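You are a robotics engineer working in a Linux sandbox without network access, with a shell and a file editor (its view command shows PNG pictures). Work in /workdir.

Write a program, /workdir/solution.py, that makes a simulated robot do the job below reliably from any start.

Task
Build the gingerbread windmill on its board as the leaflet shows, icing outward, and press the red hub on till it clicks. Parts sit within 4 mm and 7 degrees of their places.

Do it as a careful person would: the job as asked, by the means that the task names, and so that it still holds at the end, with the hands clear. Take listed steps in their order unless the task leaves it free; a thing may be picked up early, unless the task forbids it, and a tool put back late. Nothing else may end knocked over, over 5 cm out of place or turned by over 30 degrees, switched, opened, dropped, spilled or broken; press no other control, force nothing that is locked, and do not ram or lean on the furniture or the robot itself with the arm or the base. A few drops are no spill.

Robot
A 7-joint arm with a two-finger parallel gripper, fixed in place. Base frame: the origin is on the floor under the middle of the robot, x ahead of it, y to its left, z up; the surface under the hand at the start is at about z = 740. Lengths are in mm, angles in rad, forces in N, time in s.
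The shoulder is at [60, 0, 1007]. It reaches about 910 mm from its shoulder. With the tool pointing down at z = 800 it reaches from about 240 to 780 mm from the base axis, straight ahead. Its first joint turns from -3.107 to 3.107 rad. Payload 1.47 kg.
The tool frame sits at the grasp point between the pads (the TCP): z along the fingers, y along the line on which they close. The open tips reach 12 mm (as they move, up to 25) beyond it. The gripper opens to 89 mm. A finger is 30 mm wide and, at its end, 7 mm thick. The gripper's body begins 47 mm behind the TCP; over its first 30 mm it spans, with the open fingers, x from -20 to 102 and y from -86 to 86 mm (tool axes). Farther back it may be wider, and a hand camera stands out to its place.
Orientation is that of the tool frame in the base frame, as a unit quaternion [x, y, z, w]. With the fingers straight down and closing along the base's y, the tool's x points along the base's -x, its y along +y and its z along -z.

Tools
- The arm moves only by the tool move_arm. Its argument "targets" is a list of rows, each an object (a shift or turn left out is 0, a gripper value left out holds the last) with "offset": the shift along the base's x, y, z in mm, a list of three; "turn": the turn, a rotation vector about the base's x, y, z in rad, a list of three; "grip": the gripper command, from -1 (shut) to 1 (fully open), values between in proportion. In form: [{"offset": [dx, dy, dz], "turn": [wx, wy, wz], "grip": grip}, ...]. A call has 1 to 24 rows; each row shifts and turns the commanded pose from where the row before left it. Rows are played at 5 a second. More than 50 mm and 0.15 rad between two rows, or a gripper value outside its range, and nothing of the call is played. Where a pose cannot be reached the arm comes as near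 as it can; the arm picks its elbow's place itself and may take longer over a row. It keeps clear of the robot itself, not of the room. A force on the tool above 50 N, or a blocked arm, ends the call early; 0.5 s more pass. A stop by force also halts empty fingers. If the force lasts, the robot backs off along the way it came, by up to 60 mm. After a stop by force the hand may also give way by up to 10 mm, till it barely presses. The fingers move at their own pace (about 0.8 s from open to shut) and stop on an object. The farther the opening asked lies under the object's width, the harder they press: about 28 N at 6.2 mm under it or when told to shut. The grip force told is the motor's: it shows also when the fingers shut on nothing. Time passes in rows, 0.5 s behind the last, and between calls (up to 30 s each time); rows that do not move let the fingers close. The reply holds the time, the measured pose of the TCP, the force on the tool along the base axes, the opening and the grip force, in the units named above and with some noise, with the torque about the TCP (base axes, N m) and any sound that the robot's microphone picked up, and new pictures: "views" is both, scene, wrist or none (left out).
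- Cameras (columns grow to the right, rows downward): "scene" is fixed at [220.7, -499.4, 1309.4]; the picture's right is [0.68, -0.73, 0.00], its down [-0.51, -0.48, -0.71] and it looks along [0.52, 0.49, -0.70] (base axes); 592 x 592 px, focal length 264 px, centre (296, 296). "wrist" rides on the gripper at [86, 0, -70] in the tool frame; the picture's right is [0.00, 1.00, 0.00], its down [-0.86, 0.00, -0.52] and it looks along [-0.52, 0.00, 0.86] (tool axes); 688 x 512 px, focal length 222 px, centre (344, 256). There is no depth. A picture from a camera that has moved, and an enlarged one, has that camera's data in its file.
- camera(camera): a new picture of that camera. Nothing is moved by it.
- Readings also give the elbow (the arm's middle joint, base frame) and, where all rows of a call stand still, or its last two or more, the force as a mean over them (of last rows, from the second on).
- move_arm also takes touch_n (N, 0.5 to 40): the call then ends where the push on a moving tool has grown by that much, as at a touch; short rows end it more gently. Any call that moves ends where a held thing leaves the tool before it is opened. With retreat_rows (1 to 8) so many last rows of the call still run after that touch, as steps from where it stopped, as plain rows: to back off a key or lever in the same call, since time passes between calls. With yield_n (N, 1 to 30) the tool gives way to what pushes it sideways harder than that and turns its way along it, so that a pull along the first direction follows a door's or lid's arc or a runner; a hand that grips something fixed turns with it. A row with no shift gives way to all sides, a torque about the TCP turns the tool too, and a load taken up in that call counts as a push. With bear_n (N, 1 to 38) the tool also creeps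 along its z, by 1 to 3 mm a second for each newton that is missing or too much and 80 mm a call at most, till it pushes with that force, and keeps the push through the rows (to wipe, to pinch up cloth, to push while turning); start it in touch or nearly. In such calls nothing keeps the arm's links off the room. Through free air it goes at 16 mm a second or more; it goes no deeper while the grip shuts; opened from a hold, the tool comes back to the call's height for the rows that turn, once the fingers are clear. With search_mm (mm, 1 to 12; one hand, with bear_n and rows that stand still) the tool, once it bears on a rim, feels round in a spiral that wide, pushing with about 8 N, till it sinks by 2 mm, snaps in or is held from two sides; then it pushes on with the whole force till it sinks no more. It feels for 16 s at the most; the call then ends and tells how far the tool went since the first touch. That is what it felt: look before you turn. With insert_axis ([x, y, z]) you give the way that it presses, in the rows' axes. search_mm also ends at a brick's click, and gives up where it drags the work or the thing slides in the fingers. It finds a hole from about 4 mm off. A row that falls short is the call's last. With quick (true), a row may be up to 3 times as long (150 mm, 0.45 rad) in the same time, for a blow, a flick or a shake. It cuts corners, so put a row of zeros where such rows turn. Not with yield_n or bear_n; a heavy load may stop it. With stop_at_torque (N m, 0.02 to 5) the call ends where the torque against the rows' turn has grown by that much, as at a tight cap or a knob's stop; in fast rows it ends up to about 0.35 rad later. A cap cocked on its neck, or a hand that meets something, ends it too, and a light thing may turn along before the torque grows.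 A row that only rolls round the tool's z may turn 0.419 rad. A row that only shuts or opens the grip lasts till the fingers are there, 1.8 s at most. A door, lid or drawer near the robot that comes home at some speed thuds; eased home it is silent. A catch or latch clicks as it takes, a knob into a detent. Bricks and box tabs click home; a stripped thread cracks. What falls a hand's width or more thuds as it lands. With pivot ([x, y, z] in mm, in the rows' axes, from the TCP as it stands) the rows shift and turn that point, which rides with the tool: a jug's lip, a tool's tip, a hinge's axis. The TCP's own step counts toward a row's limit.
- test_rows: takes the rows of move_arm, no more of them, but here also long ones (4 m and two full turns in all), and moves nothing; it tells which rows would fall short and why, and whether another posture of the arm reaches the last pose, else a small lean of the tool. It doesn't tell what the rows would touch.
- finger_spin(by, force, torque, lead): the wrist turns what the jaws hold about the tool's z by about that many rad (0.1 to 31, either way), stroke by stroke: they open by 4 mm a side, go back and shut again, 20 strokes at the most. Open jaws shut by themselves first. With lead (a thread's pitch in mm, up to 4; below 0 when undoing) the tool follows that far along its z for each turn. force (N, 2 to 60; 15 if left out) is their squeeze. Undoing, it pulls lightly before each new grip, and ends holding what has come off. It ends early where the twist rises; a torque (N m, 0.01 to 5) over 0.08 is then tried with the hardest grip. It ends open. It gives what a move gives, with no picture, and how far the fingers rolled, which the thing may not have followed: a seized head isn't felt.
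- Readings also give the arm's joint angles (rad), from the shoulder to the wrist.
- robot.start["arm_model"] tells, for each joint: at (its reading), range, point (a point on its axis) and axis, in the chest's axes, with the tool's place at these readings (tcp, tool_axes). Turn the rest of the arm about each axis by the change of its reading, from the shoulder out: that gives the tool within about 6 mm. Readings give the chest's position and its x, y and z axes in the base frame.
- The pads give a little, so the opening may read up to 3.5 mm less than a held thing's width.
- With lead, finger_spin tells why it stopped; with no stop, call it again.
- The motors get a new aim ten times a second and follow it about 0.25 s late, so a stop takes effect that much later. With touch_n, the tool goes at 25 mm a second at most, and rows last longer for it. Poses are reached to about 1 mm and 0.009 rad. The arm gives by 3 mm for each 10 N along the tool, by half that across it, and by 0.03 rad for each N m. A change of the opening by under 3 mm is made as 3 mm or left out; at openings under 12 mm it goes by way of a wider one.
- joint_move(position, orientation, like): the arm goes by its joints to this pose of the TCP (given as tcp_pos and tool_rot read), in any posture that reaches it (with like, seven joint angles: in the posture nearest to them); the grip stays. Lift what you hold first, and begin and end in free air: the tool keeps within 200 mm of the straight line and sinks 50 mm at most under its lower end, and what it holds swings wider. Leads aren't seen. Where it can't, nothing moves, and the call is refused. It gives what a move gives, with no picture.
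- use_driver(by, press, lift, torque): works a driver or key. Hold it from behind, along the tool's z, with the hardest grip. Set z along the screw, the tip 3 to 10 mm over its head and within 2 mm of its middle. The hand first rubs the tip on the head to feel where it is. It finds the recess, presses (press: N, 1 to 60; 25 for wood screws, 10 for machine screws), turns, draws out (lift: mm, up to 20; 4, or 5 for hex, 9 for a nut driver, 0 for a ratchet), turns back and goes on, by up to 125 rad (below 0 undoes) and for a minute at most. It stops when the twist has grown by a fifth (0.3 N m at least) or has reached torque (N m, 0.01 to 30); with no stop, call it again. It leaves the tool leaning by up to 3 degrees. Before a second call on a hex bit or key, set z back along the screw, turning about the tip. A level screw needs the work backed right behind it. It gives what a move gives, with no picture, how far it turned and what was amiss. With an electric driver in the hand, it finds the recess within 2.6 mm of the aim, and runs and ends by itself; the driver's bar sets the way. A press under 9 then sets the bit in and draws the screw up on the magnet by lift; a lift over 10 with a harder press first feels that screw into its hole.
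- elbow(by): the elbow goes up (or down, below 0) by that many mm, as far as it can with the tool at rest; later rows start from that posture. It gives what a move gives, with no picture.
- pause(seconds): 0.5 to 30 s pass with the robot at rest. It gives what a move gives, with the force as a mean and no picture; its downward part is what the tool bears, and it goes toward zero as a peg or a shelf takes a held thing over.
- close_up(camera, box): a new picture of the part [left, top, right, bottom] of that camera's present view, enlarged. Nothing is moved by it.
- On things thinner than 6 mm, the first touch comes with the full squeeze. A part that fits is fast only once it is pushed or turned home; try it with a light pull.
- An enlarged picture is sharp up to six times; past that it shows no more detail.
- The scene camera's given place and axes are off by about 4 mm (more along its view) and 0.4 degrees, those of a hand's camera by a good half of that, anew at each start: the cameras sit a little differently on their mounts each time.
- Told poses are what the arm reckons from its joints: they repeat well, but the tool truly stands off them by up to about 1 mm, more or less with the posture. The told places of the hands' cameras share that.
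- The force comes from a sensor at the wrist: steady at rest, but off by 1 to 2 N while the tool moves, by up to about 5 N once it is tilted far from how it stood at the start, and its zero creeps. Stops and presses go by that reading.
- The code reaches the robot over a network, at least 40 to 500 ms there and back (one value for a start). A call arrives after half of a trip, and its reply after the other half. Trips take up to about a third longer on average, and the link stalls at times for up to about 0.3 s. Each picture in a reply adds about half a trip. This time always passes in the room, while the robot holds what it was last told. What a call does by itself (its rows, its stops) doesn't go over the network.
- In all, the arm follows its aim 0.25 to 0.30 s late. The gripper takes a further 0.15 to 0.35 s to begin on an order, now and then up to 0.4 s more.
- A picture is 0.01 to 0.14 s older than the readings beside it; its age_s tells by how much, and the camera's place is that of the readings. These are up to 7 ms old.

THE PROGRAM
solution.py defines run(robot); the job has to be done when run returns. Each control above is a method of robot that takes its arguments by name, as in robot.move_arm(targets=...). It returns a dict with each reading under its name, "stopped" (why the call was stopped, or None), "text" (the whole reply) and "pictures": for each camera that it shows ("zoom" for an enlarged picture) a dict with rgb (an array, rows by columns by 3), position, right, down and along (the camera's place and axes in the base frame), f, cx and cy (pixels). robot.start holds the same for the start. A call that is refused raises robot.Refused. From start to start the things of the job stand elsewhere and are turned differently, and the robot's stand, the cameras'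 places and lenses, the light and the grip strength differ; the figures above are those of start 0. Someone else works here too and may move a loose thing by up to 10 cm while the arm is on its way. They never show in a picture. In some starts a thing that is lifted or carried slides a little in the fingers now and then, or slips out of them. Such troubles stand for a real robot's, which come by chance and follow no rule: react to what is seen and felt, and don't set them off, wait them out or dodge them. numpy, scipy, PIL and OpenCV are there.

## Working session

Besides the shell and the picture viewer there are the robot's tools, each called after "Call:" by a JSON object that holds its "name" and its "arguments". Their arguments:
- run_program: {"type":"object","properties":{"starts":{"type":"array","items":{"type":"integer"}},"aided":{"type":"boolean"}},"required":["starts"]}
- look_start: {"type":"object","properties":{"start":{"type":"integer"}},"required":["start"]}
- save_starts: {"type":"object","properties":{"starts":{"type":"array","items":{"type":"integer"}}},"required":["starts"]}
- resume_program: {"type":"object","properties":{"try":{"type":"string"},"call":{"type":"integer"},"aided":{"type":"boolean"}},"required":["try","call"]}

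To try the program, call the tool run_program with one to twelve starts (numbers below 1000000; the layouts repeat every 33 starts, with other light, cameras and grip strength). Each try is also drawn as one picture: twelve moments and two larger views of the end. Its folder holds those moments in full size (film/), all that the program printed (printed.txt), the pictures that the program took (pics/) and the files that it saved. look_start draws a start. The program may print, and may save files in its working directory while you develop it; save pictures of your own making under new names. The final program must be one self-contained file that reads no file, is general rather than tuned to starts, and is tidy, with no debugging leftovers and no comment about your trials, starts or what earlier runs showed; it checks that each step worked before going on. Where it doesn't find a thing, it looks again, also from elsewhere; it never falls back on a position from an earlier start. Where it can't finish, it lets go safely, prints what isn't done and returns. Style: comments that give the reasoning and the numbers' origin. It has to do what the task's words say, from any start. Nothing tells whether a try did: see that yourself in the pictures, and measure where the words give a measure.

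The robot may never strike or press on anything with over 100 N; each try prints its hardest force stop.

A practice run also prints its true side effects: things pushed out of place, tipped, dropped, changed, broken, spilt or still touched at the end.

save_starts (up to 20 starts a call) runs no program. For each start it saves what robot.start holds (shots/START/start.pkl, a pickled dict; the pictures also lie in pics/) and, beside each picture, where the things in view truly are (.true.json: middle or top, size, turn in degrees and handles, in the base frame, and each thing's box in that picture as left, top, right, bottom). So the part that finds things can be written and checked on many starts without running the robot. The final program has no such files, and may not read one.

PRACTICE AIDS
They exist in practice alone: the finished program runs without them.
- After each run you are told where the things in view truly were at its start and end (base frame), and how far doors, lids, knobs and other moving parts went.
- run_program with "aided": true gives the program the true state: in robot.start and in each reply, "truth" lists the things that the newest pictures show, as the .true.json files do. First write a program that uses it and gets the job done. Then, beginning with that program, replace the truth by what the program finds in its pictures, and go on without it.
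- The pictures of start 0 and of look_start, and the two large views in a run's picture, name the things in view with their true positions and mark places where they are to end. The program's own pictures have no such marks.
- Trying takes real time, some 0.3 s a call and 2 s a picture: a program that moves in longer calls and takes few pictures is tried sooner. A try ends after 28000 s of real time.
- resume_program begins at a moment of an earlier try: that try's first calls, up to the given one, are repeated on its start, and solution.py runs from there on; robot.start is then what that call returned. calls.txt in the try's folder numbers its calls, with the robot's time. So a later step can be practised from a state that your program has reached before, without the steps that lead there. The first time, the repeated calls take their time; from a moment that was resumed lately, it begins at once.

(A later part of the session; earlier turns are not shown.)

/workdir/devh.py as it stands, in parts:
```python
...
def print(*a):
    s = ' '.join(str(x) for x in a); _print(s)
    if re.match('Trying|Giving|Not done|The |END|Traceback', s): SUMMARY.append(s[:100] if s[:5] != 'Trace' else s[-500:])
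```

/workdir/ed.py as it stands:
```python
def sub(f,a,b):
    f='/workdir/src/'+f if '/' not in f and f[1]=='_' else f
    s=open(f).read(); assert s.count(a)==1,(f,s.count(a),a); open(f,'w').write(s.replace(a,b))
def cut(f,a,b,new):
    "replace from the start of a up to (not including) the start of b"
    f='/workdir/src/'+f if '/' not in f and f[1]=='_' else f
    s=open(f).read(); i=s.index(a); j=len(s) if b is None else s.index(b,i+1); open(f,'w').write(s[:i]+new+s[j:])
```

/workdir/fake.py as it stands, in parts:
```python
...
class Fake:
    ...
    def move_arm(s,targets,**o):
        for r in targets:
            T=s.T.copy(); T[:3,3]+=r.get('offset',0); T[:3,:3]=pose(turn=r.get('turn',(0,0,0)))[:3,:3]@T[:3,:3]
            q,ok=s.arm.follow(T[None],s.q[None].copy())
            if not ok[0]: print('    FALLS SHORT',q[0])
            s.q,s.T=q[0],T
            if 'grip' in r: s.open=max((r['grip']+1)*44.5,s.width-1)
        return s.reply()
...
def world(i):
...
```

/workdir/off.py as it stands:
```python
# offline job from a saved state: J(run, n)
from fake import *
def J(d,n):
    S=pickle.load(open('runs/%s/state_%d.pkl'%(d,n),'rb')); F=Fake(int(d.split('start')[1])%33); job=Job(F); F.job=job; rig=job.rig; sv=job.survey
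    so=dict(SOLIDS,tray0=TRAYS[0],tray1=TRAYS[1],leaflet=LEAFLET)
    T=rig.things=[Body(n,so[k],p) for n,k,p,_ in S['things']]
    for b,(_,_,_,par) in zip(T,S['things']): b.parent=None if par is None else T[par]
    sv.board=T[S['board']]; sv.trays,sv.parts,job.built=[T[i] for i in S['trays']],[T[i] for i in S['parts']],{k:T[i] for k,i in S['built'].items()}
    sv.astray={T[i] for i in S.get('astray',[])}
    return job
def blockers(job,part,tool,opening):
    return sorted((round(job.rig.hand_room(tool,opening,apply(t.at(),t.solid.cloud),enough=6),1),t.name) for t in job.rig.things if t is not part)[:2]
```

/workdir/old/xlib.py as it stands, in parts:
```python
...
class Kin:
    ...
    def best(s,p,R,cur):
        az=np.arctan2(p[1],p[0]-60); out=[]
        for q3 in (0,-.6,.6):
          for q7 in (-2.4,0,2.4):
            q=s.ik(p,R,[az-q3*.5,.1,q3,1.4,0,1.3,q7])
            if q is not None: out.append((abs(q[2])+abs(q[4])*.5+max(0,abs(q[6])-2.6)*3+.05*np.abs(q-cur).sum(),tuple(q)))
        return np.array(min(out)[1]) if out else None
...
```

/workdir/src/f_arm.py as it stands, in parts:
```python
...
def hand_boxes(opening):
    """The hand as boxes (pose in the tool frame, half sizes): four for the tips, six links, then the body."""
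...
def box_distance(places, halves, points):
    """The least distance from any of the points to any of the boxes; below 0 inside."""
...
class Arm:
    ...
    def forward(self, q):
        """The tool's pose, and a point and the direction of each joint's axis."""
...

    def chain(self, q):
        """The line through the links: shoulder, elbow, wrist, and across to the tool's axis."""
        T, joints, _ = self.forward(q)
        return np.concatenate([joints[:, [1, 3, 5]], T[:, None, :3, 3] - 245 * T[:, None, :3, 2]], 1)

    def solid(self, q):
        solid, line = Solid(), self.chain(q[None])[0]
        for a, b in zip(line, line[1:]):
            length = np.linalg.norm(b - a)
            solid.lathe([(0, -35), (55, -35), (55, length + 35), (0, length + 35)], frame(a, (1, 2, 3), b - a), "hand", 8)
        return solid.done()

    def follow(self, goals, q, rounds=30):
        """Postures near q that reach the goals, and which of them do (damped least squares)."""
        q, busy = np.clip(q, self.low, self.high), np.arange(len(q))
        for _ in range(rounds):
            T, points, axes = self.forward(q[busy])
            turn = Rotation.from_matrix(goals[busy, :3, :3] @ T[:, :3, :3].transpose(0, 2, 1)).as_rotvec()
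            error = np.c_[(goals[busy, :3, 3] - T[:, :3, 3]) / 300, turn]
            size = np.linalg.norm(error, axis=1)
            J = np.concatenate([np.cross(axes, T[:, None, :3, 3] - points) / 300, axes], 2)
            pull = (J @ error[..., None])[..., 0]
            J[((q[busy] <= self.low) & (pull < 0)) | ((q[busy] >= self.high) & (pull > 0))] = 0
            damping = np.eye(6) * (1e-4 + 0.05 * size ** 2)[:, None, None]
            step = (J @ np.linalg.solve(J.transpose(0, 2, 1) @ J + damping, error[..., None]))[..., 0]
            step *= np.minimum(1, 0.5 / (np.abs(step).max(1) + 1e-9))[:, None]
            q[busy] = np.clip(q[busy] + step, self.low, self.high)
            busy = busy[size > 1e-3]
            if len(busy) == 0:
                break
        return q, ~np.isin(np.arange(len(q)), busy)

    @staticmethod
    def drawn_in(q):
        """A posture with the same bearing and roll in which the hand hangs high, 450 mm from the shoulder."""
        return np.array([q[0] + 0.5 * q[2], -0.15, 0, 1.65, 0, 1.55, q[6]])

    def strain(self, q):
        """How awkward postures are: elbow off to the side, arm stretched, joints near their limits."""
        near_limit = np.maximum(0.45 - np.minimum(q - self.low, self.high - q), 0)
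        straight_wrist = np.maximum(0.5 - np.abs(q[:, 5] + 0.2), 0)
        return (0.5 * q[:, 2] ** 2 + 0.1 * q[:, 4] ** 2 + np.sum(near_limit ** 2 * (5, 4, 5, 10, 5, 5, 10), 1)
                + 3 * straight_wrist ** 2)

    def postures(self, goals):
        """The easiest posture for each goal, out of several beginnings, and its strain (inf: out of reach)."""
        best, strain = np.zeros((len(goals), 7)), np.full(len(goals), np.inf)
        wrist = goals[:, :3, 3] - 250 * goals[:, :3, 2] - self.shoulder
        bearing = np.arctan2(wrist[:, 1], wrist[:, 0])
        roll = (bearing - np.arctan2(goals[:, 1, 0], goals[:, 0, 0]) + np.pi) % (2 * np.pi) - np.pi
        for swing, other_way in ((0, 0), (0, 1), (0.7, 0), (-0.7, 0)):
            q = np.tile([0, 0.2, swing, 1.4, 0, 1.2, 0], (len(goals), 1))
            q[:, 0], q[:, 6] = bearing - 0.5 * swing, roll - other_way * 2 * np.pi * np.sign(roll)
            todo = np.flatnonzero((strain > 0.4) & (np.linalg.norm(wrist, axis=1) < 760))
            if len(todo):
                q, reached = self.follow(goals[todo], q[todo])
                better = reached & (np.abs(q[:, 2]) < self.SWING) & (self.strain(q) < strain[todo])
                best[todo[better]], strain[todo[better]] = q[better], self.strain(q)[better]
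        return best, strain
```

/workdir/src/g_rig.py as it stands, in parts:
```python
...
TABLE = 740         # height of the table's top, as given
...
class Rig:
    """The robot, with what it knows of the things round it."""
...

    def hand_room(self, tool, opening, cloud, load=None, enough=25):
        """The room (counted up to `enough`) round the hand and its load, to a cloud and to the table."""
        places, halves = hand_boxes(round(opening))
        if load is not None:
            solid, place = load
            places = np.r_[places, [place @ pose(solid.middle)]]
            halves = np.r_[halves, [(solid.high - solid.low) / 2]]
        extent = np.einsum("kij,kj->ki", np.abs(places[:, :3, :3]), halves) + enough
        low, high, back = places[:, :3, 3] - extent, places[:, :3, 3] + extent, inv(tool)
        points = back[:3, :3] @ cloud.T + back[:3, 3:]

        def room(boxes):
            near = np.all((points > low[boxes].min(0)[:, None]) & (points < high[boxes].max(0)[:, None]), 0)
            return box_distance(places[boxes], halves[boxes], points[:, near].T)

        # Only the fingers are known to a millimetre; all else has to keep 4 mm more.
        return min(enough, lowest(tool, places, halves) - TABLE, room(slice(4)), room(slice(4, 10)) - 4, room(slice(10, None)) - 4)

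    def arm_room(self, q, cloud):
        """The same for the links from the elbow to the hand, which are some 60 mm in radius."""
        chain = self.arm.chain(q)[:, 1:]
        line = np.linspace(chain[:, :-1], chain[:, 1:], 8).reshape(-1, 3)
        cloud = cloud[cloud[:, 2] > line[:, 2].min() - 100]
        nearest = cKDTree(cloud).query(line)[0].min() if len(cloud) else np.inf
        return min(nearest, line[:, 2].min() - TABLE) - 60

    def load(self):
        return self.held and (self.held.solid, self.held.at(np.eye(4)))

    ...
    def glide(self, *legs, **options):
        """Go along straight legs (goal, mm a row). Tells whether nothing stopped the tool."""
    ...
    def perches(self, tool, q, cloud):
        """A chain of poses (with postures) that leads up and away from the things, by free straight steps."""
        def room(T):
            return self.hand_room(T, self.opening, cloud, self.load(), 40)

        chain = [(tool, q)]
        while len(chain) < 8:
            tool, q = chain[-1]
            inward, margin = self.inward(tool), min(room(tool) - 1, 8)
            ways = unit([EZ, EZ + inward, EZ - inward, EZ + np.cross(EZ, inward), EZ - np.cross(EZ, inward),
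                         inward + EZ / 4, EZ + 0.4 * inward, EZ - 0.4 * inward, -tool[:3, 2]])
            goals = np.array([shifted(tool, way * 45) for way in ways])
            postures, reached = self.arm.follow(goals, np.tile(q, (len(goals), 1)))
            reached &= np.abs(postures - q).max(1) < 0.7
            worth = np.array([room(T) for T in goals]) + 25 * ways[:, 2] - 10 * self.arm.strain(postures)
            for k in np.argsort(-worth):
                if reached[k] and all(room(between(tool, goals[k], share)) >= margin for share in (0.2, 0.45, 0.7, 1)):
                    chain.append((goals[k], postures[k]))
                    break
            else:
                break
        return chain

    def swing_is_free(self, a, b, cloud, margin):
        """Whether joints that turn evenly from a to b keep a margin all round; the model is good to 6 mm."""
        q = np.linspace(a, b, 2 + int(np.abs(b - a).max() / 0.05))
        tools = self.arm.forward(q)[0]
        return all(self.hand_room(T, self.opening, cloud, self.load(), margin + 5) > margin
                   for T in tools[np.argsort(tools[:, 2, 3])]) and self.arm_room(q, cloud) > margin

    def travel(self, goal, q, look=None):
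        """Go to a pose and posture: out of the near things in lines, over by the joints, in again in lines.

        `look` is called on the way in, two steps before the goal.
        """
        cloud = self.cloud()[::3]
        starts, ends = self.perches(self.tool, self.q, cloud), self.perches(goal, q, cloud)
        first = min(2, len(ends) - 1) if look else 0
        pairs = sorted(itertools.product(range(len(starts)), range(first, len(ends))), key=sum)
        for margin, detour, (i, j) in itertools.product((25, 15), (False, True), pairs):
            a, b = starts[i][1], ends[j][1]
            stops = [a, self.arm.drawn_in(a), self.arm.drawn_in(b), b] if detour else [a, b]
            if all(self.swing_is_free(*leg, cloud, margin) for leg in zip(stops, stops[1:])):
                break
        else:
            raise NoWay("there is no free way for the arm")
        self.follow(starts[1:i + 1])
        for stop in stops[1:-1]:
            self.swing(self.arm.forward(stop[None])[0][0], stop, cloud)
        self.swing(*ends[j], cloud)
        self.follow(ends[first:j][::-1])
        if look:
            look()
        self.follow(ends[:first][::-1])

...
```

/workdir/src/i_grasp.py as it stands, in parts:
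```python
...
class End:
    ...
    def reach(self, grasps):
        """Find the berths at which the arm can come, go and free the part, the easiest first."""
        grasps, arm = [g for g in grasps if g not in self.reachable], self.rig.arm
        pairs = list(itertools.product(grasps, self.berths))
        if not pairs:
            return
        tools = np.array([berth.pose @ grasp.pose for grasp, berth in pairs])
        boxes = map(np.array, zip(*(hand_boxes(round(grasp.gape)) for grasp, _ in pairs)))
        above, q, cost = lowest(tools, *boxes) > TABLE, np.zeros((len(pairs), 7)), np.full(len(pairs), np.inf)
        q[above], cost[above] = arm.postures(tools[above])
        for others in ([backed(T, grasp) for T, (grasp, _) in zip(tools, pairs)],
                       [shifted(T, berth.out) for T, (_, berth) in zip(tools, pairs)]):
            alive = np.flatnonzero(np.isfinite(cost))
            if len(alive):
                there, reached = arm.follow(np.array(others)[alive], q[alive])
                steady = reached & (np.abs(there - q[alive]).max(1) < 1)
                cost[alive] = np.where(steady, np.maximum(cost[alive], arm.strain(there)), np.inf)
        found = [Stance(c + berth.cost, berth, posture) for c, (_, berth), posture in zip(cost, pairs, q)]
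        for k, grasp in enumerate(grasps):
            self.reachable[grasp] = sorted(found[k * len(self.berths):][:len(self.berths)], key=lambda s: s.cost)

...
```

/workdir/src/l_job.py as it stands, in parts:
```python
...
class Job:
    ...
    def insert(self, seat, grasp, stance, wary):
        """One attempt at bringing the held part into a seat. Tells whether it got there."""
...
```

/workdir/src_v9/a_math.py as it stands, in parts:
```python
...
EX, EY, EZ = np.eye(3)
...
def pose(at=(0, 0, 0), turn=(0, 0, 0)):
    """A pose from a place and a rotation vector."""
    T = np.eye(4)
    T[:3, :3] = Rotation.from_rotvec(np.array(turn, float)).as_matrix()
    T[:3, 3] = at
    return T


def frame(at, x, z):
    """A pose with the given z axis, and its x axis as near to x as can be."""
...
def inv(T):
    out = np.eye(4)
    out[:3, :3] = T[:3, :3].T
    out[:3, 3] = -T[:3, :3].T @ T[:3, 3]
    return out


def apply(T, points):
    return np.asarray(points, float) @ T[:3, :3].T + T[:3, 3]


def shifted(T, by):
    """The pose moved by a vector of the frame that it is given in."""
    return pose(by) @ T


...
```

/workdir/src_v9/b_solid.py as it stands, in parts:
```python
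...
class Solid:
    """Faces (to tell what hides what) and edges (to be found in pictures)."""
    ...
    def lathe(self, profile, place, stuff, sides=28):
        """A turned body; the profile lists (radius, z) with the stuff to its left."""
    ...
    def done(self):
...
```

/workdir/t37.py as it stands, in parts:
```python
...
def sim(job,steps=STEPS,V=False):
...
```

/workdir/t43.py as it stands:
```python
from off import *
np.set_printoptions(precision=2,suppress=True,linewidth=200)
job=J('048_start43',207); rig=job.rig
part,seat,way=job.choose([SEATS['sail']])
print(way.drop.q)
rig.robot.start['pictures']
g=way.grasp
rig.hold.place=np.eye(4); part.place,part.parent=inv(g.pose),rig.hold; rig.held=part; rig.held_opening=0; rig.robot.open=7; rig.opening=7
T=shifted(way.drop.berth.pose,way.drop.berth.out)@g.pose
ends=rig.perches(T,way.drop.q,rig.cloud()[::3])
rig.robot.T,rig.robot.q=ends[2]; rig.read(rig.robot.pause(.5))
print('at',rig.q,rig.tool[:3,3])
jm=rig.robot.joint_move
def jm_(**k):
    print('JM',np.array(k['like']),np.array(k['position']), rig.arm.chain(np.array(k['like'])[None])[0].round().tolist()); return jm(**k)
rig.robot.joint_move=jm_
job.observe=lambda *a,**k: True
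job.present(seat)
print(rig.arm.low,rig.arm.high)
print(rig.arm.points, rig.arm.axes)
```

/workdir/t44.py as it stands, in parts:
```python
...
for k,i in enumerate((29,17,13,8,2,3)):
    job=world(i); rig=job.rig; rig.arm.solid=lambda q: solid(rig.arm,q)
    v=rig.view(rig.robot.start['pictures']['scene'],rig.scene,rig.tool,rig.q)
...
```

```bash
cd /workdir && cp -r src src_v10 && cat ed.py && cat t37.py && grep -n "arm_room\|\.chain\|LEAN_BACK" src/*.py
```

```text
def sub(f,a,b):
    f='/workdir/src/'+f if '/' not in f and f[1]=='_' else f
    s=open(f).read(); assert s.count(a)==1,(f,s.count(a),a); open(f,'w').write(s.replace(a,b))
def cut(f,a,b,new):
    "replace from the start of a up to (not including) the start of b"
    f='/workdir/src/'+f if '/' not in f and f[1]=='_' else f
    s=open(f).read(); i=s.index(a); j=len(s) if b is None else s.index(b,i+1); open(f,'w').write(s[:i]+new+s[j:])
# whole job with real travel on the kinematic stand-in (no pictures): which moves have no way?
from off import *
def sim(job,steps=STEPS,V=False):
    rig=job.rig; out=[]
    for step in steps:
        n=0
        while (seats:=[s for s in step if s.name not in job.built]) and n<10:
            n+=1
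            try: part,seat,w=job.choose(seats)
            except OutOfReach as e:
                p=job.better_place(e.args[0]); st=inv(job.board.place)@p; job.slid=job.slid@st; job.board.place=p; out.append('SLIDE %s'%e.args[0].name); continue
            except Trouble as e: out.append('!! %s'%e); return out
            if V: print(part.name,seat.name,'%.1f'%w.cost,'tilt %.0f %.0f'%(tilt(w.pick.berth.pose@w.grasp.pose),tilt(w.drop.berth.pose@w.grasp.pose)))
            keep=part.place,part.parent; g=w.grasp; T=w.pick.berth.pose@g.pose
            try:
                rig.robot.width=0; rig.jaws(g.gape); rig.travel(backed(T,g),w.pick.q,lambda:None); rig.glide((T,25)); rig.robot.width=g.width+1; rig.jaws(0)
                rig.hold.place=np.eye(4); part.place,part.parent=inv(g.pose),rig.hold; rig.held,rig.held_opening=part,rig.opening
                rig.glide((shifted(T,w.pick.berth.out),25)); T=w.drop.berth.pose@g.pose
                rig.travel(shifted(T,w.drop.berth.out),w.drop.q,lambda:None); rig.glide((T,25)); job.back_off(g)
                part.place,part.parent=seat.pose,seat.tray or job.board
                if not seat.tray: job.built[seat.name]=part
                elif seat.kind!='hub': out.append('%s via rest'%seat.kind)
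                job.survey.astray.discard(part)
                if w.cost>2.2: out.append('%s %.1f'%(seat.name,w.cost))
            except NoWay as e:
                out.append('NOWAY %s %s'%(seat.name,'put' if rig.held else 'take')); rig.note(T,e)
                if rig.held: rig.glide((w.pick.berth.pose@g.pose,25)); job.back_off(g)
                part.place,part.parent=keep
    return out
if __name__=='__main__':
    for i in sys.argv[1:]:
        t=time.time()
        if ':' in i: d,n=i.split(':'); print(sim(J(d,int(n)),STEPS[:1],True))
        else:
            job=world(int(i)); job.rig.glide((shifted(job.rig.tool,EZ*max(1,TABLE+370-job.rig.tool[2,3])),45)); print(i,'; '.join(sim(job)),'%.0fs'%(time.time()-t),flush=True)
src/f_arm.py:70:    LEAN_BACK = -0.95   # the elbow stays over the robot's own stand: no camera shows what is behind that
src/f_arm.py:76:        self.low[[1, 3]] = self.LEAN_BACK, self.STRETCH
src/f_arm.py:101:        solid, line = Solid(), self.chain(q[None])[0]
src/g_rig.py:108:    def arm_room(self, q, cloud):
src/g_rig.py:110:        chain = self.arm.chain(q)[:, 1:]
src/g_rig.py:179:                   for T in tools[np.argsort(tools[:, 2, 3])]) and self.arm_room(q, cloud) > margin
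src/g_rig.py:240:                if self.free([tools[k]], margin) and self.arm_room(q[[k]], self.cloud()) > 30)
src/i_grasp.py:214:                if room >= 0.7 and cost < best.cost and self.rig.arm_room(stance.q[None], self.coarse) > 12:
```

```bash
cd /workdir && cat src/j_survey.py
```

```text
# -------------------------------------------------------- surveying the table

BOARD_TOP, TRAY_TOP = TABLE + 14, TABLE + 8
# Bearings (degrees) and distance from the shoulder of the spots from which the whole table is looked over.
SWEEPS = ((-35, 25, 85), 400), ((115, 55, -5, -65), 480), ((-50, 10, 70), 300)
PLAIN = 0.7         # a wrong pose explains no more than some 0.6 of a part's contour


class Survey:
    """Finds the board, the trays with their parts, the leaflet and the sacks, and finds things again."""

    def __init__(self, rig):
        self.rig = rig
        self.board, self.trays, self.parts = Body("board", SOLIDS["board"], np.eye(4)), [], []
        self.astray = set()     # the parts that no rack or seat holds in a known pose

    def begin(self):
        rig, views = self.rig, []
        rig.jaws(89)
        rig.glide((shifted(rig.tool, EZ * max(1, TABLE + 370 - rig.tool[2, 3])), 45))
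        for sweep in SWEEPS:
            views += self.sweep(*sweep)
            rig.things, self.trays = [self.board], []
            if self.find_board(views, rig.arm.shoulder, 900) and self.find_trays(views) and self.find_leaflet(views):
                break
        if not self.trays:
            raise Trouble("the board and the two trays were not found")
        for spot in self.likely_spots("sack", views):
            self.add(Body("sack", SOLIDS["sack"], pose((*spot[:2], TABLE))))
        self.calibrate(views)

    def add(self, part):
        self.parts.append(part)
        self.rig.things.append(part)
        return part

    def riders(self, base):
        """A tray or the board, and all that stands on it."""
        return [thing for thing in self.rig.things if thing.rides_on(base)]

    # Looking

    def sweep(self, bearings, radius):
        """Look down from 500 mm, which is above all that stands on the table."""
        rig, views = self.rig, []
        for bearing in bearings:
            spot = rig.arm.shoulder * (1, 1, 0) + level(bearing * DEG) * radius + EZ * TABLE
            if rig.visit([rig.aimed(spot, 0, -slope, 500) for slope in (6, 12, 18, 24)]):
                views.append(rig.picture())
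        return views

    def look_round(self, spot, size, sides=((0, 22), (0, 0), (0, -22))):
        """Pictures of all within `size` of a spot, from some sides (slope and bank) and by the scene camera."""
        rig, views = self.rig, []
        area = spot + size * np.array(list(itertools.product((-1, 1), (-1, 1), (-0.2, 0.7))))
        for slope, bank in sides:
            if rig.visit([rig.aimed(spot, 0, slope + lean, distance, bank)
                          for distance in size + np.array([130, 230, 330]) for lean in (0, -15, 15, -30, 30, 42)], 50):
                if not rig.held and rig.opening < 80:       # open fingers hide less
                    rig.jaws(89)
                views.append(rig.picture(area))
        return views + [rig.picture(area, rig.scene)]

    def balance(self, views):
        """The board's icing tells the colour of the light; the tints are given for icing at a grey of 185."""
        icing = np.vstack([view.rgb[view.render([self.board] + view.robot)[2] == STUFFS.index("icing")] for view in views])
        if len(icing) > 500:
            cast = np.float32(np.median(icing, 0) / 185)
            views[0].mount.white = views[0].mount.white * cast
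            for view in views:
                view.rgb /= cast

    # The large things

    def find_board(self, views, centre, reach):
        rig, board, riders = self.rig, self.board, self.riders(self.board)
        chart = Chart(views, lambda view: [t for t in rig.hiding(view) if t not in riders], centre, reach, 6)
        built = [("bread", apply(t.place, t.solid.cloud[::12]), 0.2) for t in riders if t.name in ("wall", "gable")]
        for _, board.place in chart.search(board_marks() + built, BOARD_TOP, range(0, 360, 3), 2):
            if not self.trays:
                self.balance(views)
            if rig.fit(views, riders, {board: spread((5, 5, 1), (0, 0, 2))}).support[board] > 0.4:
                return True
        return False

    def find_tray_again(self, tray, views):
        """An emptied tray looks much the same after a quarter turn, so it is taken to have turned by less than an eighth."""
        rig, riders = self.rig, self.riders(tray)
        chart = Chart(views, lambda view: [t for t in rig.hiding(view) if t not in riders], tray.place[:3, 3], 350, 6)
        yaws = heading(tray.place[:3, 0]) / DEG + np.arange(-42, 43, 3)
        for _, tray.place in chart.search(tray_marks([(t.name, t.place) for t in riders]), TRAY_TOP, yaws, 2):
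            for doubt in (1, 0.4):
                fit = rig.fit(views, riders, {tray: doubt * spread((6, 6, 1), (0, 0, 2.5))})
            if fit.support[tray] > self.enough(tray):
                return True
        return False

    def enough(self, base):
        """The share of its contour by which the board or a tray is known; a tray's rails hardly show against it."""
        return 0.4 if base is self.board else 0.33

    def stays(self, base, view):
        """Whether a picture shows the board or a tray where it was, if it shows enough of it."""
        before = base.place
        fit = self.rig.fit([view], self.riders(base), {base: spread((3, 3, 1), (0, 0, 1))})
        (shift, turn), base.place = gap(before, base.place), before
        return fit.length[base] < 300 or (fit.support[base] > self.enough(base) and shift < 5 and turn < 2 * DEG)

    def follow(self, base):
        """Find the board or a tray again, with all that stands on it; someone may have moved it by up to 100 mm."""
        before, views = base.place, self.look_round(base.place[:3, 3], 270)
        if not (self.find_board(views, before[:3, 3], 330) if base is self.board else self.find_tray_again(base, views)):
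            base.place = before
            raise Trouble(f"the {base.name} was not found again")

    def find_trays(self, views):
        """The two trays look much alike, so they are told apart as a pair."""
        rig = self.rig
        chart = Chart(views, rig.hiding, self.board.at()[:3, 3], 750, 8)
        marks = [tray_marks([(kind, rack_pose(packing, kind)) for kind in packing]) for packing in PACKING]
        found = [chart.search(own, TRAY_TOP, range(0, 360, 5), 2, 250) for own in marks]
        pair = max((p for p in itertools.product(*found) if gap(p[0][1], p[1][1])[0] > 250),
                   key=lambda p: p[0][0] + p[1][0])
        if min(score for score, _ in pair) < 0.9:
            return False
        self.trays, self.parts = [Body("tray", solid, place) for solid, (_, place) in zip(TRAYS, pair)], []
        rig.things += self.trays
        for tray, packing in zip(self.trays, PACKING):
            for kind in packing:
                self.add(Body(kind, SOLIDS[kind], rack_pose(packing, kind), tray))
        self.fit_trays(views, spread((6, 6, 1), (0, 0, 2.5)))
        return True

    def fit_trays(self, views, doubt):
        for tray in self.trays:
            self.rig.fit(views, self.riders(tray), {tray: doubt})

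    def find_leaflet(self, views):
        """The leaflet stands near the board, facing the robot and in its way. From above only its foot shows."""
        rig, found = self.rig, []
        views = views + [rig.picture(camera=rig.scene)]
        self.balance(views[-1:])
        chart = Chart(views, rig.hiding, self.board.at()[:3, 3], 750, 8)
        for score, place in chart.search(leaflet_marks(), TRAY_TOP, range(0, 360, 5), 4, 150):
            if gap(place, self.board.at())[0] < 450 and place[:3, 1] @ rig.inward(place) < 0:
                leaflet = Body("leaflet", LEAFLET, place)
                for doubt in (1, 0.4):
                    fit = rig.fit(views, [leaflet], {leaflet: doubt * spread((15, 15, 1), (0, 0, 5))})
                if fit.support[leaflet] > 0.4:
                    found.append((score + fit.support[leaflet], leaflet))
        if found:
            rig.things.append(max(found, key=lambda f: f[0])[1])
        return bool(found)

    def calibrate(self, overview):
        """The cameras' true places: the bare board must lie still when the wrist camera sees it from all sides,
        and the scene camera must see the board and the trays where that one does."""
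        rig, board = self.rig, self.board
        for _ in range(3):
            views, sides, middle = [], [], board.at()[:3, 3]
            for turn, slope, bank in ((0, 15, 0), (0, -15, 35), (90, -31, 0), (180, -31, 0), (-90, -31, 0), (0, -15, -35)):
                if rig.visit([rig.aimed(middle, turn + aside, slope + lean, distance, bank) for distance in (220, 280)
                              for aside, lean in ((0, 0), (30, 0), (-30, 0), (0, 15), (0, -15), (0, -30))]):
                    if len(views) in (1, 3):
                        sides += [rig.picture(apply(t.at(), t.solid.corners), rig.scene) for t in [board] + self.trays]
                    views.append(rig.picture())
            before = board.place
            rig.fit(views, [board], {board: spread((4, 4, 1.5), (0.1, 0.1, 1)), rig.wrist: spread(2.5, 0.25)}, passes=4)
            if len(views) > 3 and all(self.stays(board, view) for view in views):
                self.balance(sides)
                self.fit_trays(overview, spread((3, 3, 0.5), (0, 0, 1)))
                known = [board] + [thing for tray in self.trays for thing in self.riders(tray)]
                if rig.fit(sides, known, {rig.scene: spread((4, 4, 6), 0.4)}).support[board] > 0.4:
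                    learn_wood(overview + views, rig.things)
                    learn_wood(sides, rig.things)
                    return
            rig.wrist.place, board.place = MOUNT, before
            self.follow(board)
        raise Trouble("the board was not seen well enough to set up the cameras")

    # Loose parts

    def base_under(self, point):
        """The tray or the board that lies under a point; None for the bare table."""
        return next((base for base in self.trays + [self.board]
                     if np.all(np.abs(apply(inv(base.at()), point)[:2]) < base.solid.high[:2] + 3)), None)

    def likely_spots(self, kind, views, but=None, tried=()):
        """The two likeliest spots on the whole table for a part of this kind, other than those already tried."""
        hull = Hull(views, lambda view: [t for t in self.rig.hiding(view) if t is not but], kind,
                    self.board.at()[:3, 3], 750, 54, 6)
        spots = []
        for _ in range(2 + len(tried)):
            for place in hull.search(1, 0) if len(spots) < 2 else ():
                hull.forget(place)
                spot = apply(place, hull.solid.middle)
                spots += [spot] * all(np.linalg.norm((spot - other)[:2]) > 50 for other in tried)
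        return spots

    def turn_hole(self, hub, views):
        """The hub's outline is the same from either end, but its hole is a third darker than the face round it.

        Turns the hub's model the way that the pictures show, and tells whether that was needed.
        """
        ring = np.array([level(angle * DEG)[[0, 2, 1]] for angle in range(0, 360, 30)])
        other_end, votes = pose(-16 * EY, EZ * np.pi), 0
        for view, (end, sign) in itertools.product(views, ((np.eye(4), 1), (other_end, -1))):
            at = hub.at(view.tool) @ end
            facing = unit(view.camera()[:3, 3] - at[:3, 3]) @ at[:3, 1]
            pixels, depth = view.project(apply(at, np.array([2.5 * ring, 8 * ring])))
            near = view.render([thing for thing in self.rig.hiding(view) if thing is not hub])[0]
            if facing > 0.3 and np.mean(view.inside(pixels, depth) & (view.sample(near, pixels) * depth < 1)) > 0.75:
                hole, face = np.median(view.sample(view.rgb, pixels).sum(-1), 1)
                votes += sign * facing * np.clip(0.85 - hole / face, -0.15, 0.15)
        if votes < -0.03:
            hub.place = hub.place @ other_end
        return votes < -0.03

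    def best_pose(self, part, views, spot, guesses):
        """Give a part the pose round a spot that explains most of its contour. Tells how much; 0 if there is none."""
        rig, found, before = self.rig, [], part.place
        for reach in (120, 240):
            hull = Hull(views, lambda view: [t for t in rig.hiding(view) if t is not part], part.name, spot, reach, 200, 4)
            batches = [look_alikes(part.name, place) for place in hull.search(4, 25 if part.name in AXES else 9)]
            for batch in batches[:1] + [guesses] * (reach < 240) + batches[1:]:
                for part.place in batch:
                    if rig.fit(views, [part], {part: spread(4, 8)}).support[part] > 0.3:
                        fit = rig.fit(views, [part], {part: spread(2, 4)})
                        # On the house a biscuit has no colour of its own to show, so a plain guess needs none.
                        backed_up = hull.backs(part.place) > 0.1 or (batch is guesses and fit.support[part] > PLAIN)
                        if fit.shows(part) and fit.length[part] > 60 and backed_up:
                            found.append((fit.merit(part), fit.support[part], part.place))
                if any(support > PLAIN for _, support, _ in found):
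                    break
            if found:
                break
        _, support, part.place = max(found, key=lambda f: f[0], default=(0, 0, before))
        return support

    def make_out(self, part, spot, guesses=()):
        """Look for a part round a spot; where it does not show plainly, again from nearer and from other sides.
        Gives the pictures, if it is there."""
        views = self.look_round(np.r_[spot[:2], TRAY_TOP], 150)
        support = self.best_pose(part, views, spot, guesses)
        if 0 < support <= PLAIN:
            spot = apply(part.place, part.solid.middle)
            views += self.look_round(spot, 40 + np.ptp(part.solid.corners, axis=0).max() / 2, ((10, 38), (-35, 0), (10, -38)))
            support = self.best_pose(part, views, spot, [part.place])
        if support and part.name == "hub":
            self.turn_hole(part, views)
        return views if support else None

    def locate(self, part, spot, guesses=()):
        """Find a loose part: near a spot first, then all over the table. Gives the pictures that show it."""
        part.place, part.parent = part.at(), None
        overview, sweeps, spots, tried = [], list(SWEEPS), [spot], []
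        while not (views := next(filter(None, (self.make_out(part, spot, guesses) for spot in spots)), None)):
            if not sweeps:
                raise Trouble(f"a {part.name} was not found")
            overview, tried = overview + self.sweep(*sweeps.pop(0)), tried + spots
            spots, guesses = self.likely_spots(part.name, overview, part, tried), ()
        part.place = righted(part.name, part.place, self.rig.inward(part.place))
        self.astray.add(part)
        part.parent = self.base_under(apply(part.place, part.solid.middle))
        if part.parent:
            part.place = inv(part.parent.at()) @ part.place
        return views

    def check_neighbours(self, part, views):
        """A part that falls may shift others along their grooves, or fell them."""
        for other in self.parts:
            before = other.at()
            if other is not part and (other.parent or other in self.astray) and gap(before, part.at())[0] < 220:
                place, fit = other.place, self.rig.fit(views, [other], {other: spread(2, 2)})
                shift, turn = gap(before, other.at())
                other.place = place
                if fit.length[other] > 200 and (fit.support[other] < 0.4 or shift > 4 or turn > 8 * DEG):
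                    self.locate(other, apply(before, other.solid.middle),
                                [before @ pose(EX * along) for along in (0, 10, -10, 20, -20, 32, -32)])
```

```bash
cd /workdir && export OMP_NUM_THREADS=1 && cat > /tmp/e.py <<'E'
import sys; sys.path.insert(0,'/workdir')
from ed import *
sub('f_arm.py','''no camera shows what is behind that
''','''no camera shows what is behind that
    MAST = (-105, 180)  # where the scene camera's upright mast stands on the robot's stand
    RADIUS = 60         # of the links
''')
cut('f_arm.py','    def chain(self, q):','    def follow(self, goals','''    def chain(self, q):
        """The line through the links, from the base to the hand. At shoulder and elbow they stand off to one side."""
        T, joints, axes = self.forward(q)
        return np.stack([joints[:, 0] - 267 * EZ, joints[:, 1], joints[:, 1] + 70 * axes[:, 1], joints[:, 2],
                         joints[:, 3] - 65 * axes[:, 3], joints[:, 5], T[:, :3, 3] - 245 * T[:, :3, 2]], 1)

    def off_mast(self, q):
        """How far that line is from the mast. The robot itself keeps 90 mm, by ways that cannot be foreseen."""
        chain = self.chain(q)[..., :2]
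        return np.linalg.norm(np.linspace(chain[:, :-1], chain[:, 1:], 5) - self.MAST, axis=-1).min((0, 2))

    def solid(self, q):
        solid, line = Solid(), self.chain(q[None])[0]
        for a, b in zip(line, line[1:]):
            end = np.linalg.norm(b - a) + 45
            solid.lathe([(0, -45), (self.RADIUS, -45), (self.RADIUS, end), (0, end)], frame(a, (1, 2, 3), b - a), "hand", 8)
        return solid.done()

''')
sub('f_arm.py','''elbow off to the side, arm stretched, joints near their limits."""''','''elbow off to the side or near the mast, arm stretched, joints near their limits."""''')
sub('f_arm.py','''                + 3 * straight_wrist ** 2)''','''                + 3 * straight_wrist ** 2 + (np.maximum(135 - self.off_mast(q), 0) / 25) ** 2)''')
sub('f_arm.py','''                better = reached & (np.abs(q[:, 2]) < self.SWING) & (self.strain(q) < strain[todo])
                best[todo[better]], strain[todo[better]] = q[better], self.strain(q)[better]''',
'''                own = self.strain(q)
                better = reached & (np.abs(q[:, 2]) < self.SWING) & (self.off_mast(q) > 110) & (own < strain[todo])
                best[todo[better]], strain[todo[better]] = q[better], own[better]''')
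cut('g_rig.py','    def hand_room(self','        extent = ','''    @staticmethod
    def boxes(opening, load):
        places, halves = hand_boxes(round(opening))
        if load is None:
            return places, halves
        solid, place = load
        return np.r_[places, [place @ pose(solid.middle)]], np.r_[halves, [(solid.high - solid.low) / 2]]

    def hand_room(self, tool, opening, cloud, load=None, enough=25):
        """The room (counted up to `enough`) round the hand and its load, to a cloud and to the table."""
        places, halves = self.boxes(opening, load)
''')
cut('g_rig.py','    def arm_room(self','    def load(self)','''    def arm_room(self, q, cloud):
        """The same for the links beyond the elbow, and from the hand and its load to those before it."""
        chain, back = self.arm.chain(q), np.linalg.inv(self.arm.forward(q)[0])
        line = np.linspace(chain[:, :-1], chain[:, 1:], 8).transpose(1, 2, 0, 3)
        inner, outer = line[:, :3].reshape(len(q), -1, 3), line[:, 4:].reshape(-1, 3)
        own = box_distance(*self.boxes(self.opening, self.load()), np.vstack([apply(T, p) for T, p in zip(back, inner)]))
        cloud = cloud[cloud[:, 2] > outer[:, 2].min() - 100]
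        nearest = cKDTree(cloud).query(outer)[0].min() if len(cloud) else np.inf
        return min(own, nearest, outer[:, 2].min() - TABLE) - self.arm.RADIUS

''')
sub('g_rig.py','''            reached &= np.abs(postures - q).max(1) < 0.7
''','''            reached &= np.abs(postures - q).max(1) < 0.7
            reached &= self.arm.off_mast(postures) > min(110, *self.arm.off_mast(q[None]))
''')
sub('g_rig.py','''        tools = self.arm.forward(q)[0]
        return all(self.hand_room(T, self.opening, cloud, self.load(), margin + 5) > margin
                   for T in tools[np.argsort(tools[:, 2, 3])]) and self.arm_room(q, cloud) > margin
''','''        tools, off_mast = self.arm.forward(q)[0], self.arm.off_mast(q)
        return off_mast.min() > min(100, off_mast[0] - 2) and all(
            self.hand_room(T, self.opening, cloud, self.load(), margin + 5) > margin
            for T in tools[np.argsort(tools[:, 2, 3])]) and self.arm_room(q, cloud) > margin
''')
E
python3 /tmp/e.py && python3 t43.py | head -4 && sed -i 's/rig.arm.solid=lambda q: solid(rig.arm,q)//' t44.py && python3 t44.py && (python3 t37.py $(seq 0 2 32) > /tmp/a.txt 2>&1 & python3 t37.py $(seq 1 2 31) > /tmp/b.txt 2>&1; wait; cat /tmp/a.txt /tmp/b.txt | cut -c1-250)
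```

```text
[-0.79  0.58 -0.03  2.27  0.9   2.03  0.22]
at [-0.85  0.26 -0.11  2.49  0.8   2.15  0.27] [286.82 -12.73 985.73]
JM [-0.64  0.03 -0.22  2.36  1.11  2.3   0.68] [ 350.59  -16.35 1108.9 ] [[60.0, -0.0, 740.0], [60.0, -0.0, 1007.0], [102.0, 56.0, 1007.0], [66.0, -5.0, 1300.0], [51.0, -87.0, 1299.0], [288.0, -267.0, 1102.0], [337.0, -253.0, 1046.0]]
[-2.93 -0.95 -2.93  0.5  -2.93 -1.54 -2.93] [2.93 1.94 2.93 3.04 2.93 2.99 2.93]
0 axle 3.4 19s
2 SLIDE right point 47s
4  22s
6 right sack 2.3; left sack 2.4 25s
8  27s
10 left sack 2.3; right sack 2.9 31s
12 NOWAY left fence put; left fence 3.0; NOWAY right sack take; NOWAY right sack take; NOWAY right sack take; NOWAY right sack take; NOWAY right sack take; NOWAY right sack take; NOWAY right sack take; NOWAY right sack take; NOWAY right sack take; NO
14  31s
16  30s
18  31s
20 right sack 3.1 23s
22 sack via rest; bare spot 2.8 38s
24  33s
26  19s
28  29s
30 front gable 2.8 39s
32 back gable 2.8; right fence 2.4 38s
1  21s
3  24s
5  23s
7  22s
9 sack via rest 35s
11 NOWAY left fork put; left fork 2.6 21s
13  18s
15  27s
17 left sack 2.4 43s
19  41s
21 NOWAY right sack put; NOWAY right sack put; right sack 2.7 47s
23  40s
25 SLIDE back gable; back gable 2.5 67s
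27  36s
29 NOWAY left fork put; left fork 2.9 28s
31  24s
```

View /tmp/m.png

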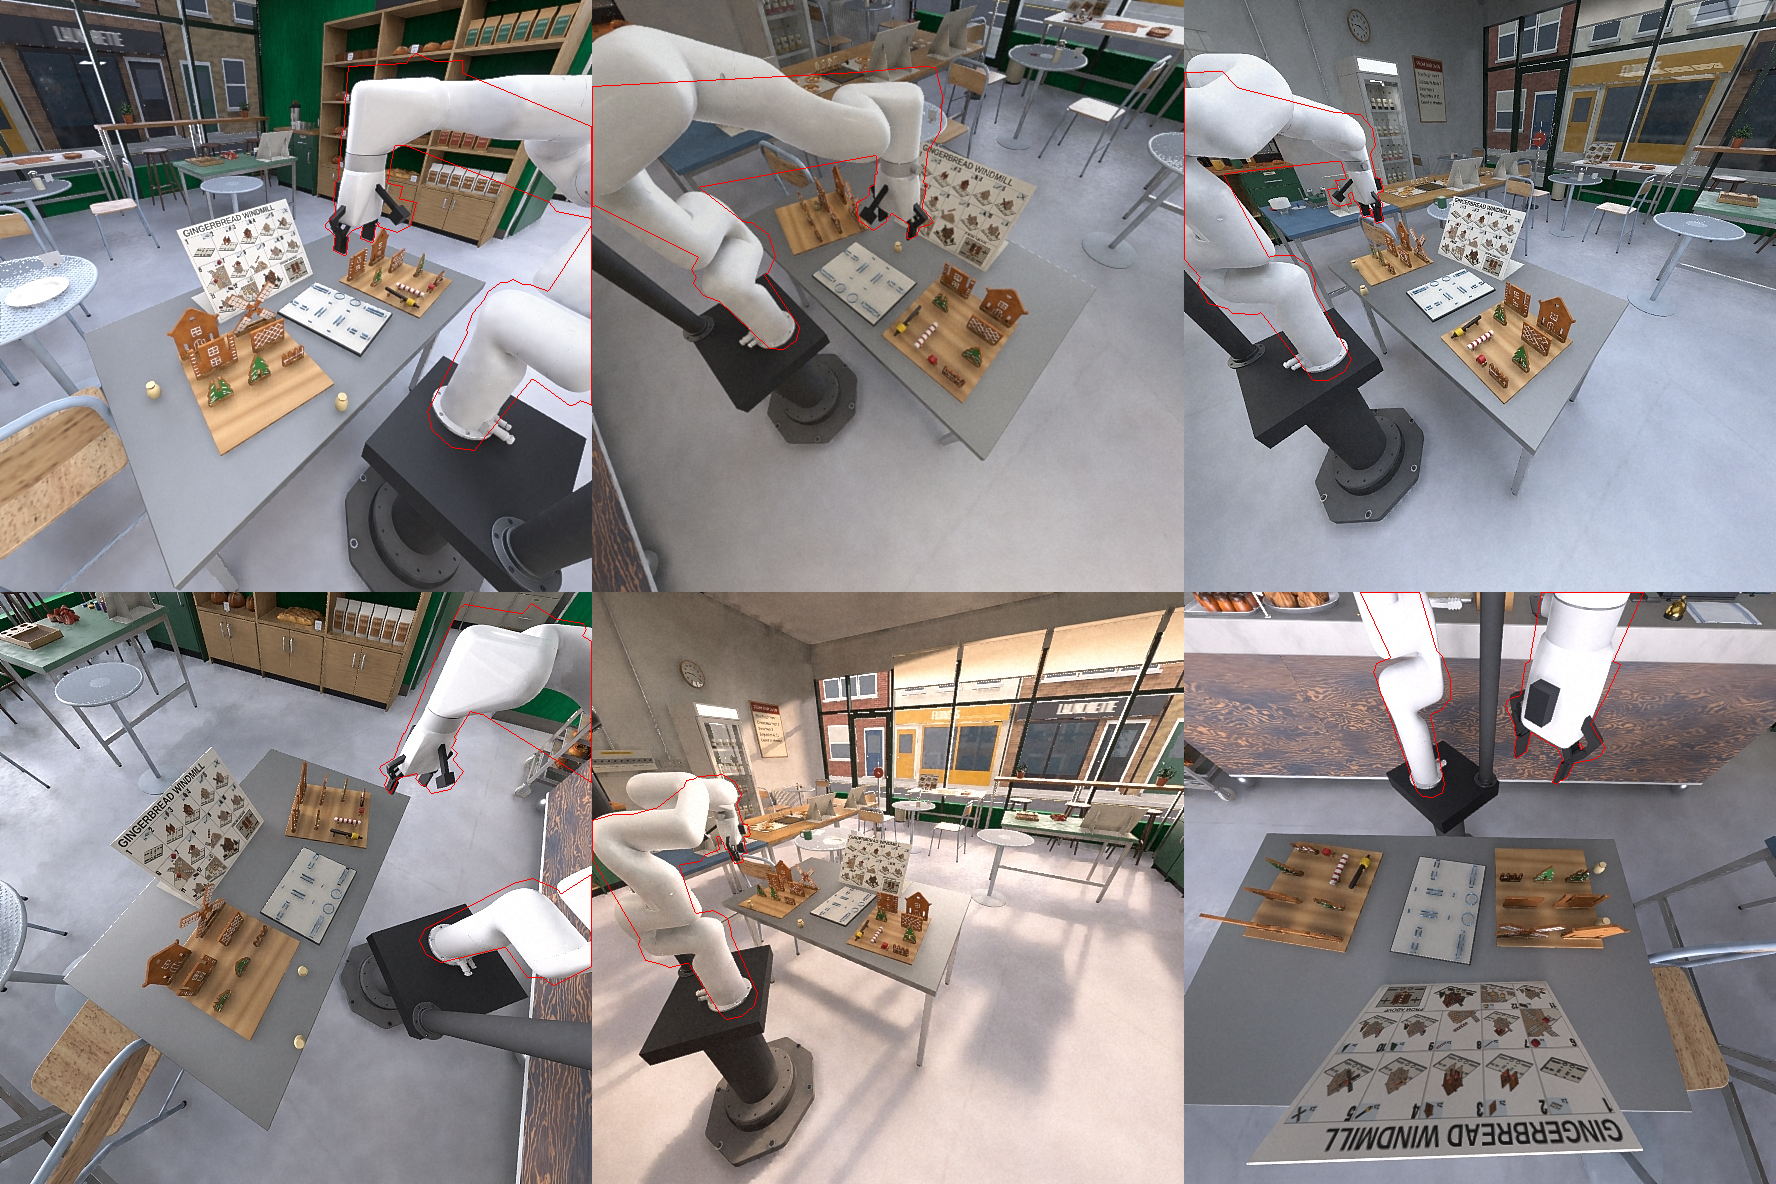

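```bash
cd /workdir && export OMP_NUM_THREADS=1 && cat > t46.py <<'E'
from t37 import *
np.set_printoptions(precision=2,suppress=True,linewidth=200)
_t=Rig.travel; N=[0]
def tr(s,goal,q,look=None):
    try: _t(s,goal,q,look)
    except NoWay as e:
        N[0]+=1
        if N[0]<=2:
            cloud=s.cloud()[::3]; print(' ',e,s.held and s.held.name)
            for nm,ch in (('from',s.perches(s.tool,s.q,cloud)),('to',s.perches(goal,q,cloud))):
                for T,p in ch[:1]+ch[2:3]+ch[-1:]: print('   ',nm,len(ch),T[:3,3].round(),p,'mast %.0f arm %.0f hand %.0f'%(s.arm.off_mast(p[None])[0],s.arm_room(p[None],cloud),s.hand_room(T,s.opening,cloud,s.load(),60)))
        raise
Rig.travel=tr
for i in sys.argv[1:]:
    N[0]=0; job=world(int(i)); job.rig.glide((shifted(job.rig.tool,EZ*max(1,TABLE+370-job.rig.tool[2,3])),45)); print(i,'; '.join(sim(job))[:150],flush=True)
E
(python3 t46.py 11 12 > /tmp/a.txt 2>&1 & python3 t46.py 21 29 > /tmp/b.txt 2>&1; wait; cat /tmp/a.txt /tmp/b.txt | cut -c1-250)
```

```text
  there is no free way for the arm fork
    from 8 [ 537. -364.  843.] [-0.65  0.56 -0.    1.63  0.    0.95 -1.96] mast 241 arm 251 hand 14
    from 8 [ 537. -364.  933.] [-0.65  0.47 -0.    1.51  0.    1.16 -1.96] mast 241 arm 376 hand 60
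    from 8 [ 511. -345. 1145.] [-0.65  0.43 -0.    0.95  0.    1.76 -1.96] mast 241 arm 328 hand 60
    to 4 [373. -29. 838.] [-0.63 -0.28  0.58  2.78  0.27  0.62  2.63] mast 165 arm 141 hand 8
    to 4 [364. -92. 902.] [-0.7  -0.48  0.4   2.66  0.22  0.94  2.44] mast 112 arm 148 hand 31
    to 4 [380. -97. 943.] [-0.71 -0.48  0.38  2.53  0.2   1.06  2.45] mast 112 arm 162 hand 11
11 NOWAY left fork put; left fork 2.6
  there is no free way for the arm fence
    from 8 [395. 147. 820.] [ 0.41 -0.08 -0.    2.61 -0.    0.61  1.97] mast 179 arm 248 hand 14
    from 8 [395. 147. 910.] [ 0.41 -0.28 -0.    2.5  -0.    0.92  1.97] mast 179 arm 248 hand 60
    from 8 [ 395.  147. 1135.] [ 0.41 -0.35 -0.    1.91 -0.    1.58  1.97] mast 179 arm 293 hand 60
    to 2 [ 293. -126.  815.] [-0.49 -0.34 -0.    2.96 -0.    0.52 -0.14] mast 155 arm 69 hand 8
    to 2 [ 308. -134.  857.] [-0.49 -0.49 -0.    2.84 -0.    0.79 -0.14] mast 123 arm 162 hand 11
  there is no free way for the arm None
    from 1 [ 312. -133.  834.] [-0.74 -0.42  0.29  2.86  0.18  0.7   2.87] mast 125 arm 115 hand 9
    from 1 [ 312. -133.  834.] [-0.74 -0.42  0.29  2.86  0.18  0.7   2.87] mast 125 arm 115 hand 9
    to 8 [349. 283. 822.] [0.73 0.3  0.01 2.21 0.09 0.97 0.16] mast 174 arm 213 hand 18
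    to 8 [349. 283. 912.] [0.73 0.12 0.01 2.03 0.07 1.34 0.18] mast 174 arm 314 hand 60
    to 8 [ 349.  283. 1137.] [0.72 0.09 0.   1.41 0.08 1.98 0.22] mast 174 arm 292 hand 60
12 NOWAY left fence put; left fence 3.0; NOWAY right sack take; NOWAY right sack take; NOWAY right sack take; NOWAY right sack take; NOWAY right sack tak
  there is no free way for the arm sack
    from 8 [252. 425. 806.] [ 1.55  0.27 -0.18  2.32 -1.08  0.74 -0.86] mast 192 arm 193 hand 18
    from 8 [252. 425. 896.] [ 1.55  0.05 -0.15  2.31 -0.93  0.9  -1.09] mast 202 arm 283 hand 60
    from 8 [ 252.  425. 1121.] [ 1.59 -0.18 -0.11  1.95 -0.73  1.36 -1.51] mast 205 arm 357 hand 60
    to 3 [356. -37. 807.] [-0.47 -0.12 -0.01  2.86  1.24  0.74  0.61] mast 212 arm 104 hand 8
    to 3 [336. -66. 880.] [-0.6  -0.49 -0.1   2.86  0.8   1.    0.96] mast 114 arm 155 hand 36
    to 3 [336. -66. 880.] [-0.6  -0.49 -0.1   2.86  0.8   1.    0.96] mast 114 arm 155 hand 36
  there is no free way for the arm sack
    from 8 [260. 425. 806.] [ 0.8   0.56  0.1   1.82  0.5   1.28 -2.52] mast 174 arm 193 hand 18
    from 8 [260. 425. 896.] [ 0.79  0.41  0.1   1.77  0.49  1.45 -2.43] mast 174 arm 283 hand 60
    from 8 [ 260.  425. 1121.] [ 0.76  0.32  0.11  1.27  0.53  1.98 -2.17] mast 174 arm 292 hand 60
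    to 2 [356. -37. 807.] [-0.47 -0.12 -0.01  2.86  1.24  0.74 -2.53] mast 212 arm 104 hand 6
    to 2 [325. -33. 839.] [-0.54 -0.46 -0.05  2.98  0.96  0.87 -2.28] mast 124 arm 129 hand 36
21 NOWAY right sack put; NOWAY right sack put; right sack 2.7
  there is no free way for the arm fork
    from 8 [442. 388. 843.] [ 0.79  0.39  0.    1.9  -0.    0.85 -0.66] mast 174 arm 288 hand 14
    from 8 [442. 388. 933.] [ 0.79  0.27  0.    1.79 -0.    1.07 -0.66] mast 174 arm 378 hand 60
    from 8 [ 442.  388. 1158.] [ 0.79  0.33 -0.    1.06  0.    1.75 -0.66] mast 174 arm 333 hand 60
    to 2 [359. -12. 838.] [-0.55 -0.34  0.57  2.82  0.31  0.63  2.68] mast 152 arm 126 hand 8
    to 2 [358. -44. 870.] [-0.59 -0.48  0.46  2.76  0.28  0.85  2.58] mast 116 arm 122 hand 17
29 NOWAY left fork put; left fork 2.9
```

```bash
cd /workdir && export OMP_NUM_THREADS=1 && cat > /tmp/e.py <<'E'
import sys; sys.path.insert(0,'/workdir')
from ed import *
sub('f_arm.py','''    @staticmethod
    def drawn_in(q):''','''    def dodge(self, goals, q, keep=110):
        """The same, with the elbow swung aside where it would come too near the mast."""
        plain, reached = self.follow(goals, q)
        q = plain.copy()
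        for swing in (0.2, -0.2, 0.4, -0.4, 0.6, -0.6):
            close = np.flatnonzero(reached & (self.off_mast(q) < keep))
            if len(close):
                other, fine = self.follow(goals[close], plain[close] + swing * np.array([1, 0, -1, 0, -0.5, 0, 0]))
                fine &= self.off_mast(other) > keep
                q[close[fine]] = other[fine]
        return q, reached & (self.off_mast(q) > keep)

    @staticmethod
    def drawn_in(q):''')
sub('f_arm.py','''                q, reached = self.follow(goals[todo], q[todo])
                own = self.strain(q)
                better = reached & (np.abs(q[:, 2]) < self.SWING) & (self.off_mast(q) > 110) & (own < strain[todo])''','''                q, reached = self.dodge(goals[todo], q[todo])
                own = self.strain(q)
                better = reached & (np.abs(q[:, 2]) < self.SWING) & (own < strain[todo])''')
sub('g_rig.py','''            postures, reached = self.arm.follow(goals, np.tile(q, (len(goals), 1)))
''','''            postures, reached = self.arm.dodge(goals, np.tile(q, (len(goals), 1)))
''')
sub('g_rig.py','''            reached &= self.arm.off_mast(postures) > min(110, *self.arm.off_mast(q[None]))
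''','')
sub('i_grasp.py','there, reached = arm.follow(','there, reached = arm.dodge(')
sub('g_rig.py','def travel(self, goal, q, look=None):','def travel(self, goal, q, look=None, tries=3):')
sub('g_rig.py','''        self.follow(starts[1:i + 1])
''','''        self.follow(starts[1:i + 1])
        if tries and not self.swing_is_free(self.q, stops[1], cloud, margin - 5):      # in rows the arm picks its own posture
            return self.travel(goal, q, look, tries - 1)
''')
sub('fake.py','''            q,ok=s.arm.follow(T[None],s.q[None].copy())
''','''            q,ok=s.arm.dodge(T[None],s.q[None].copy(),88)
''')
E
python3 /tmp/e.py && (python3 t46.py 11 12 > /tmp/a.txt 2>&1 & python3 t46.py 21 29 > /tmp/b.txt 2>&1; wait; cat /tmp/a.txt /tmp/b.txt | cut -c1-250)
```

```text
11 
12 
21 right sack 2.6
29 
```

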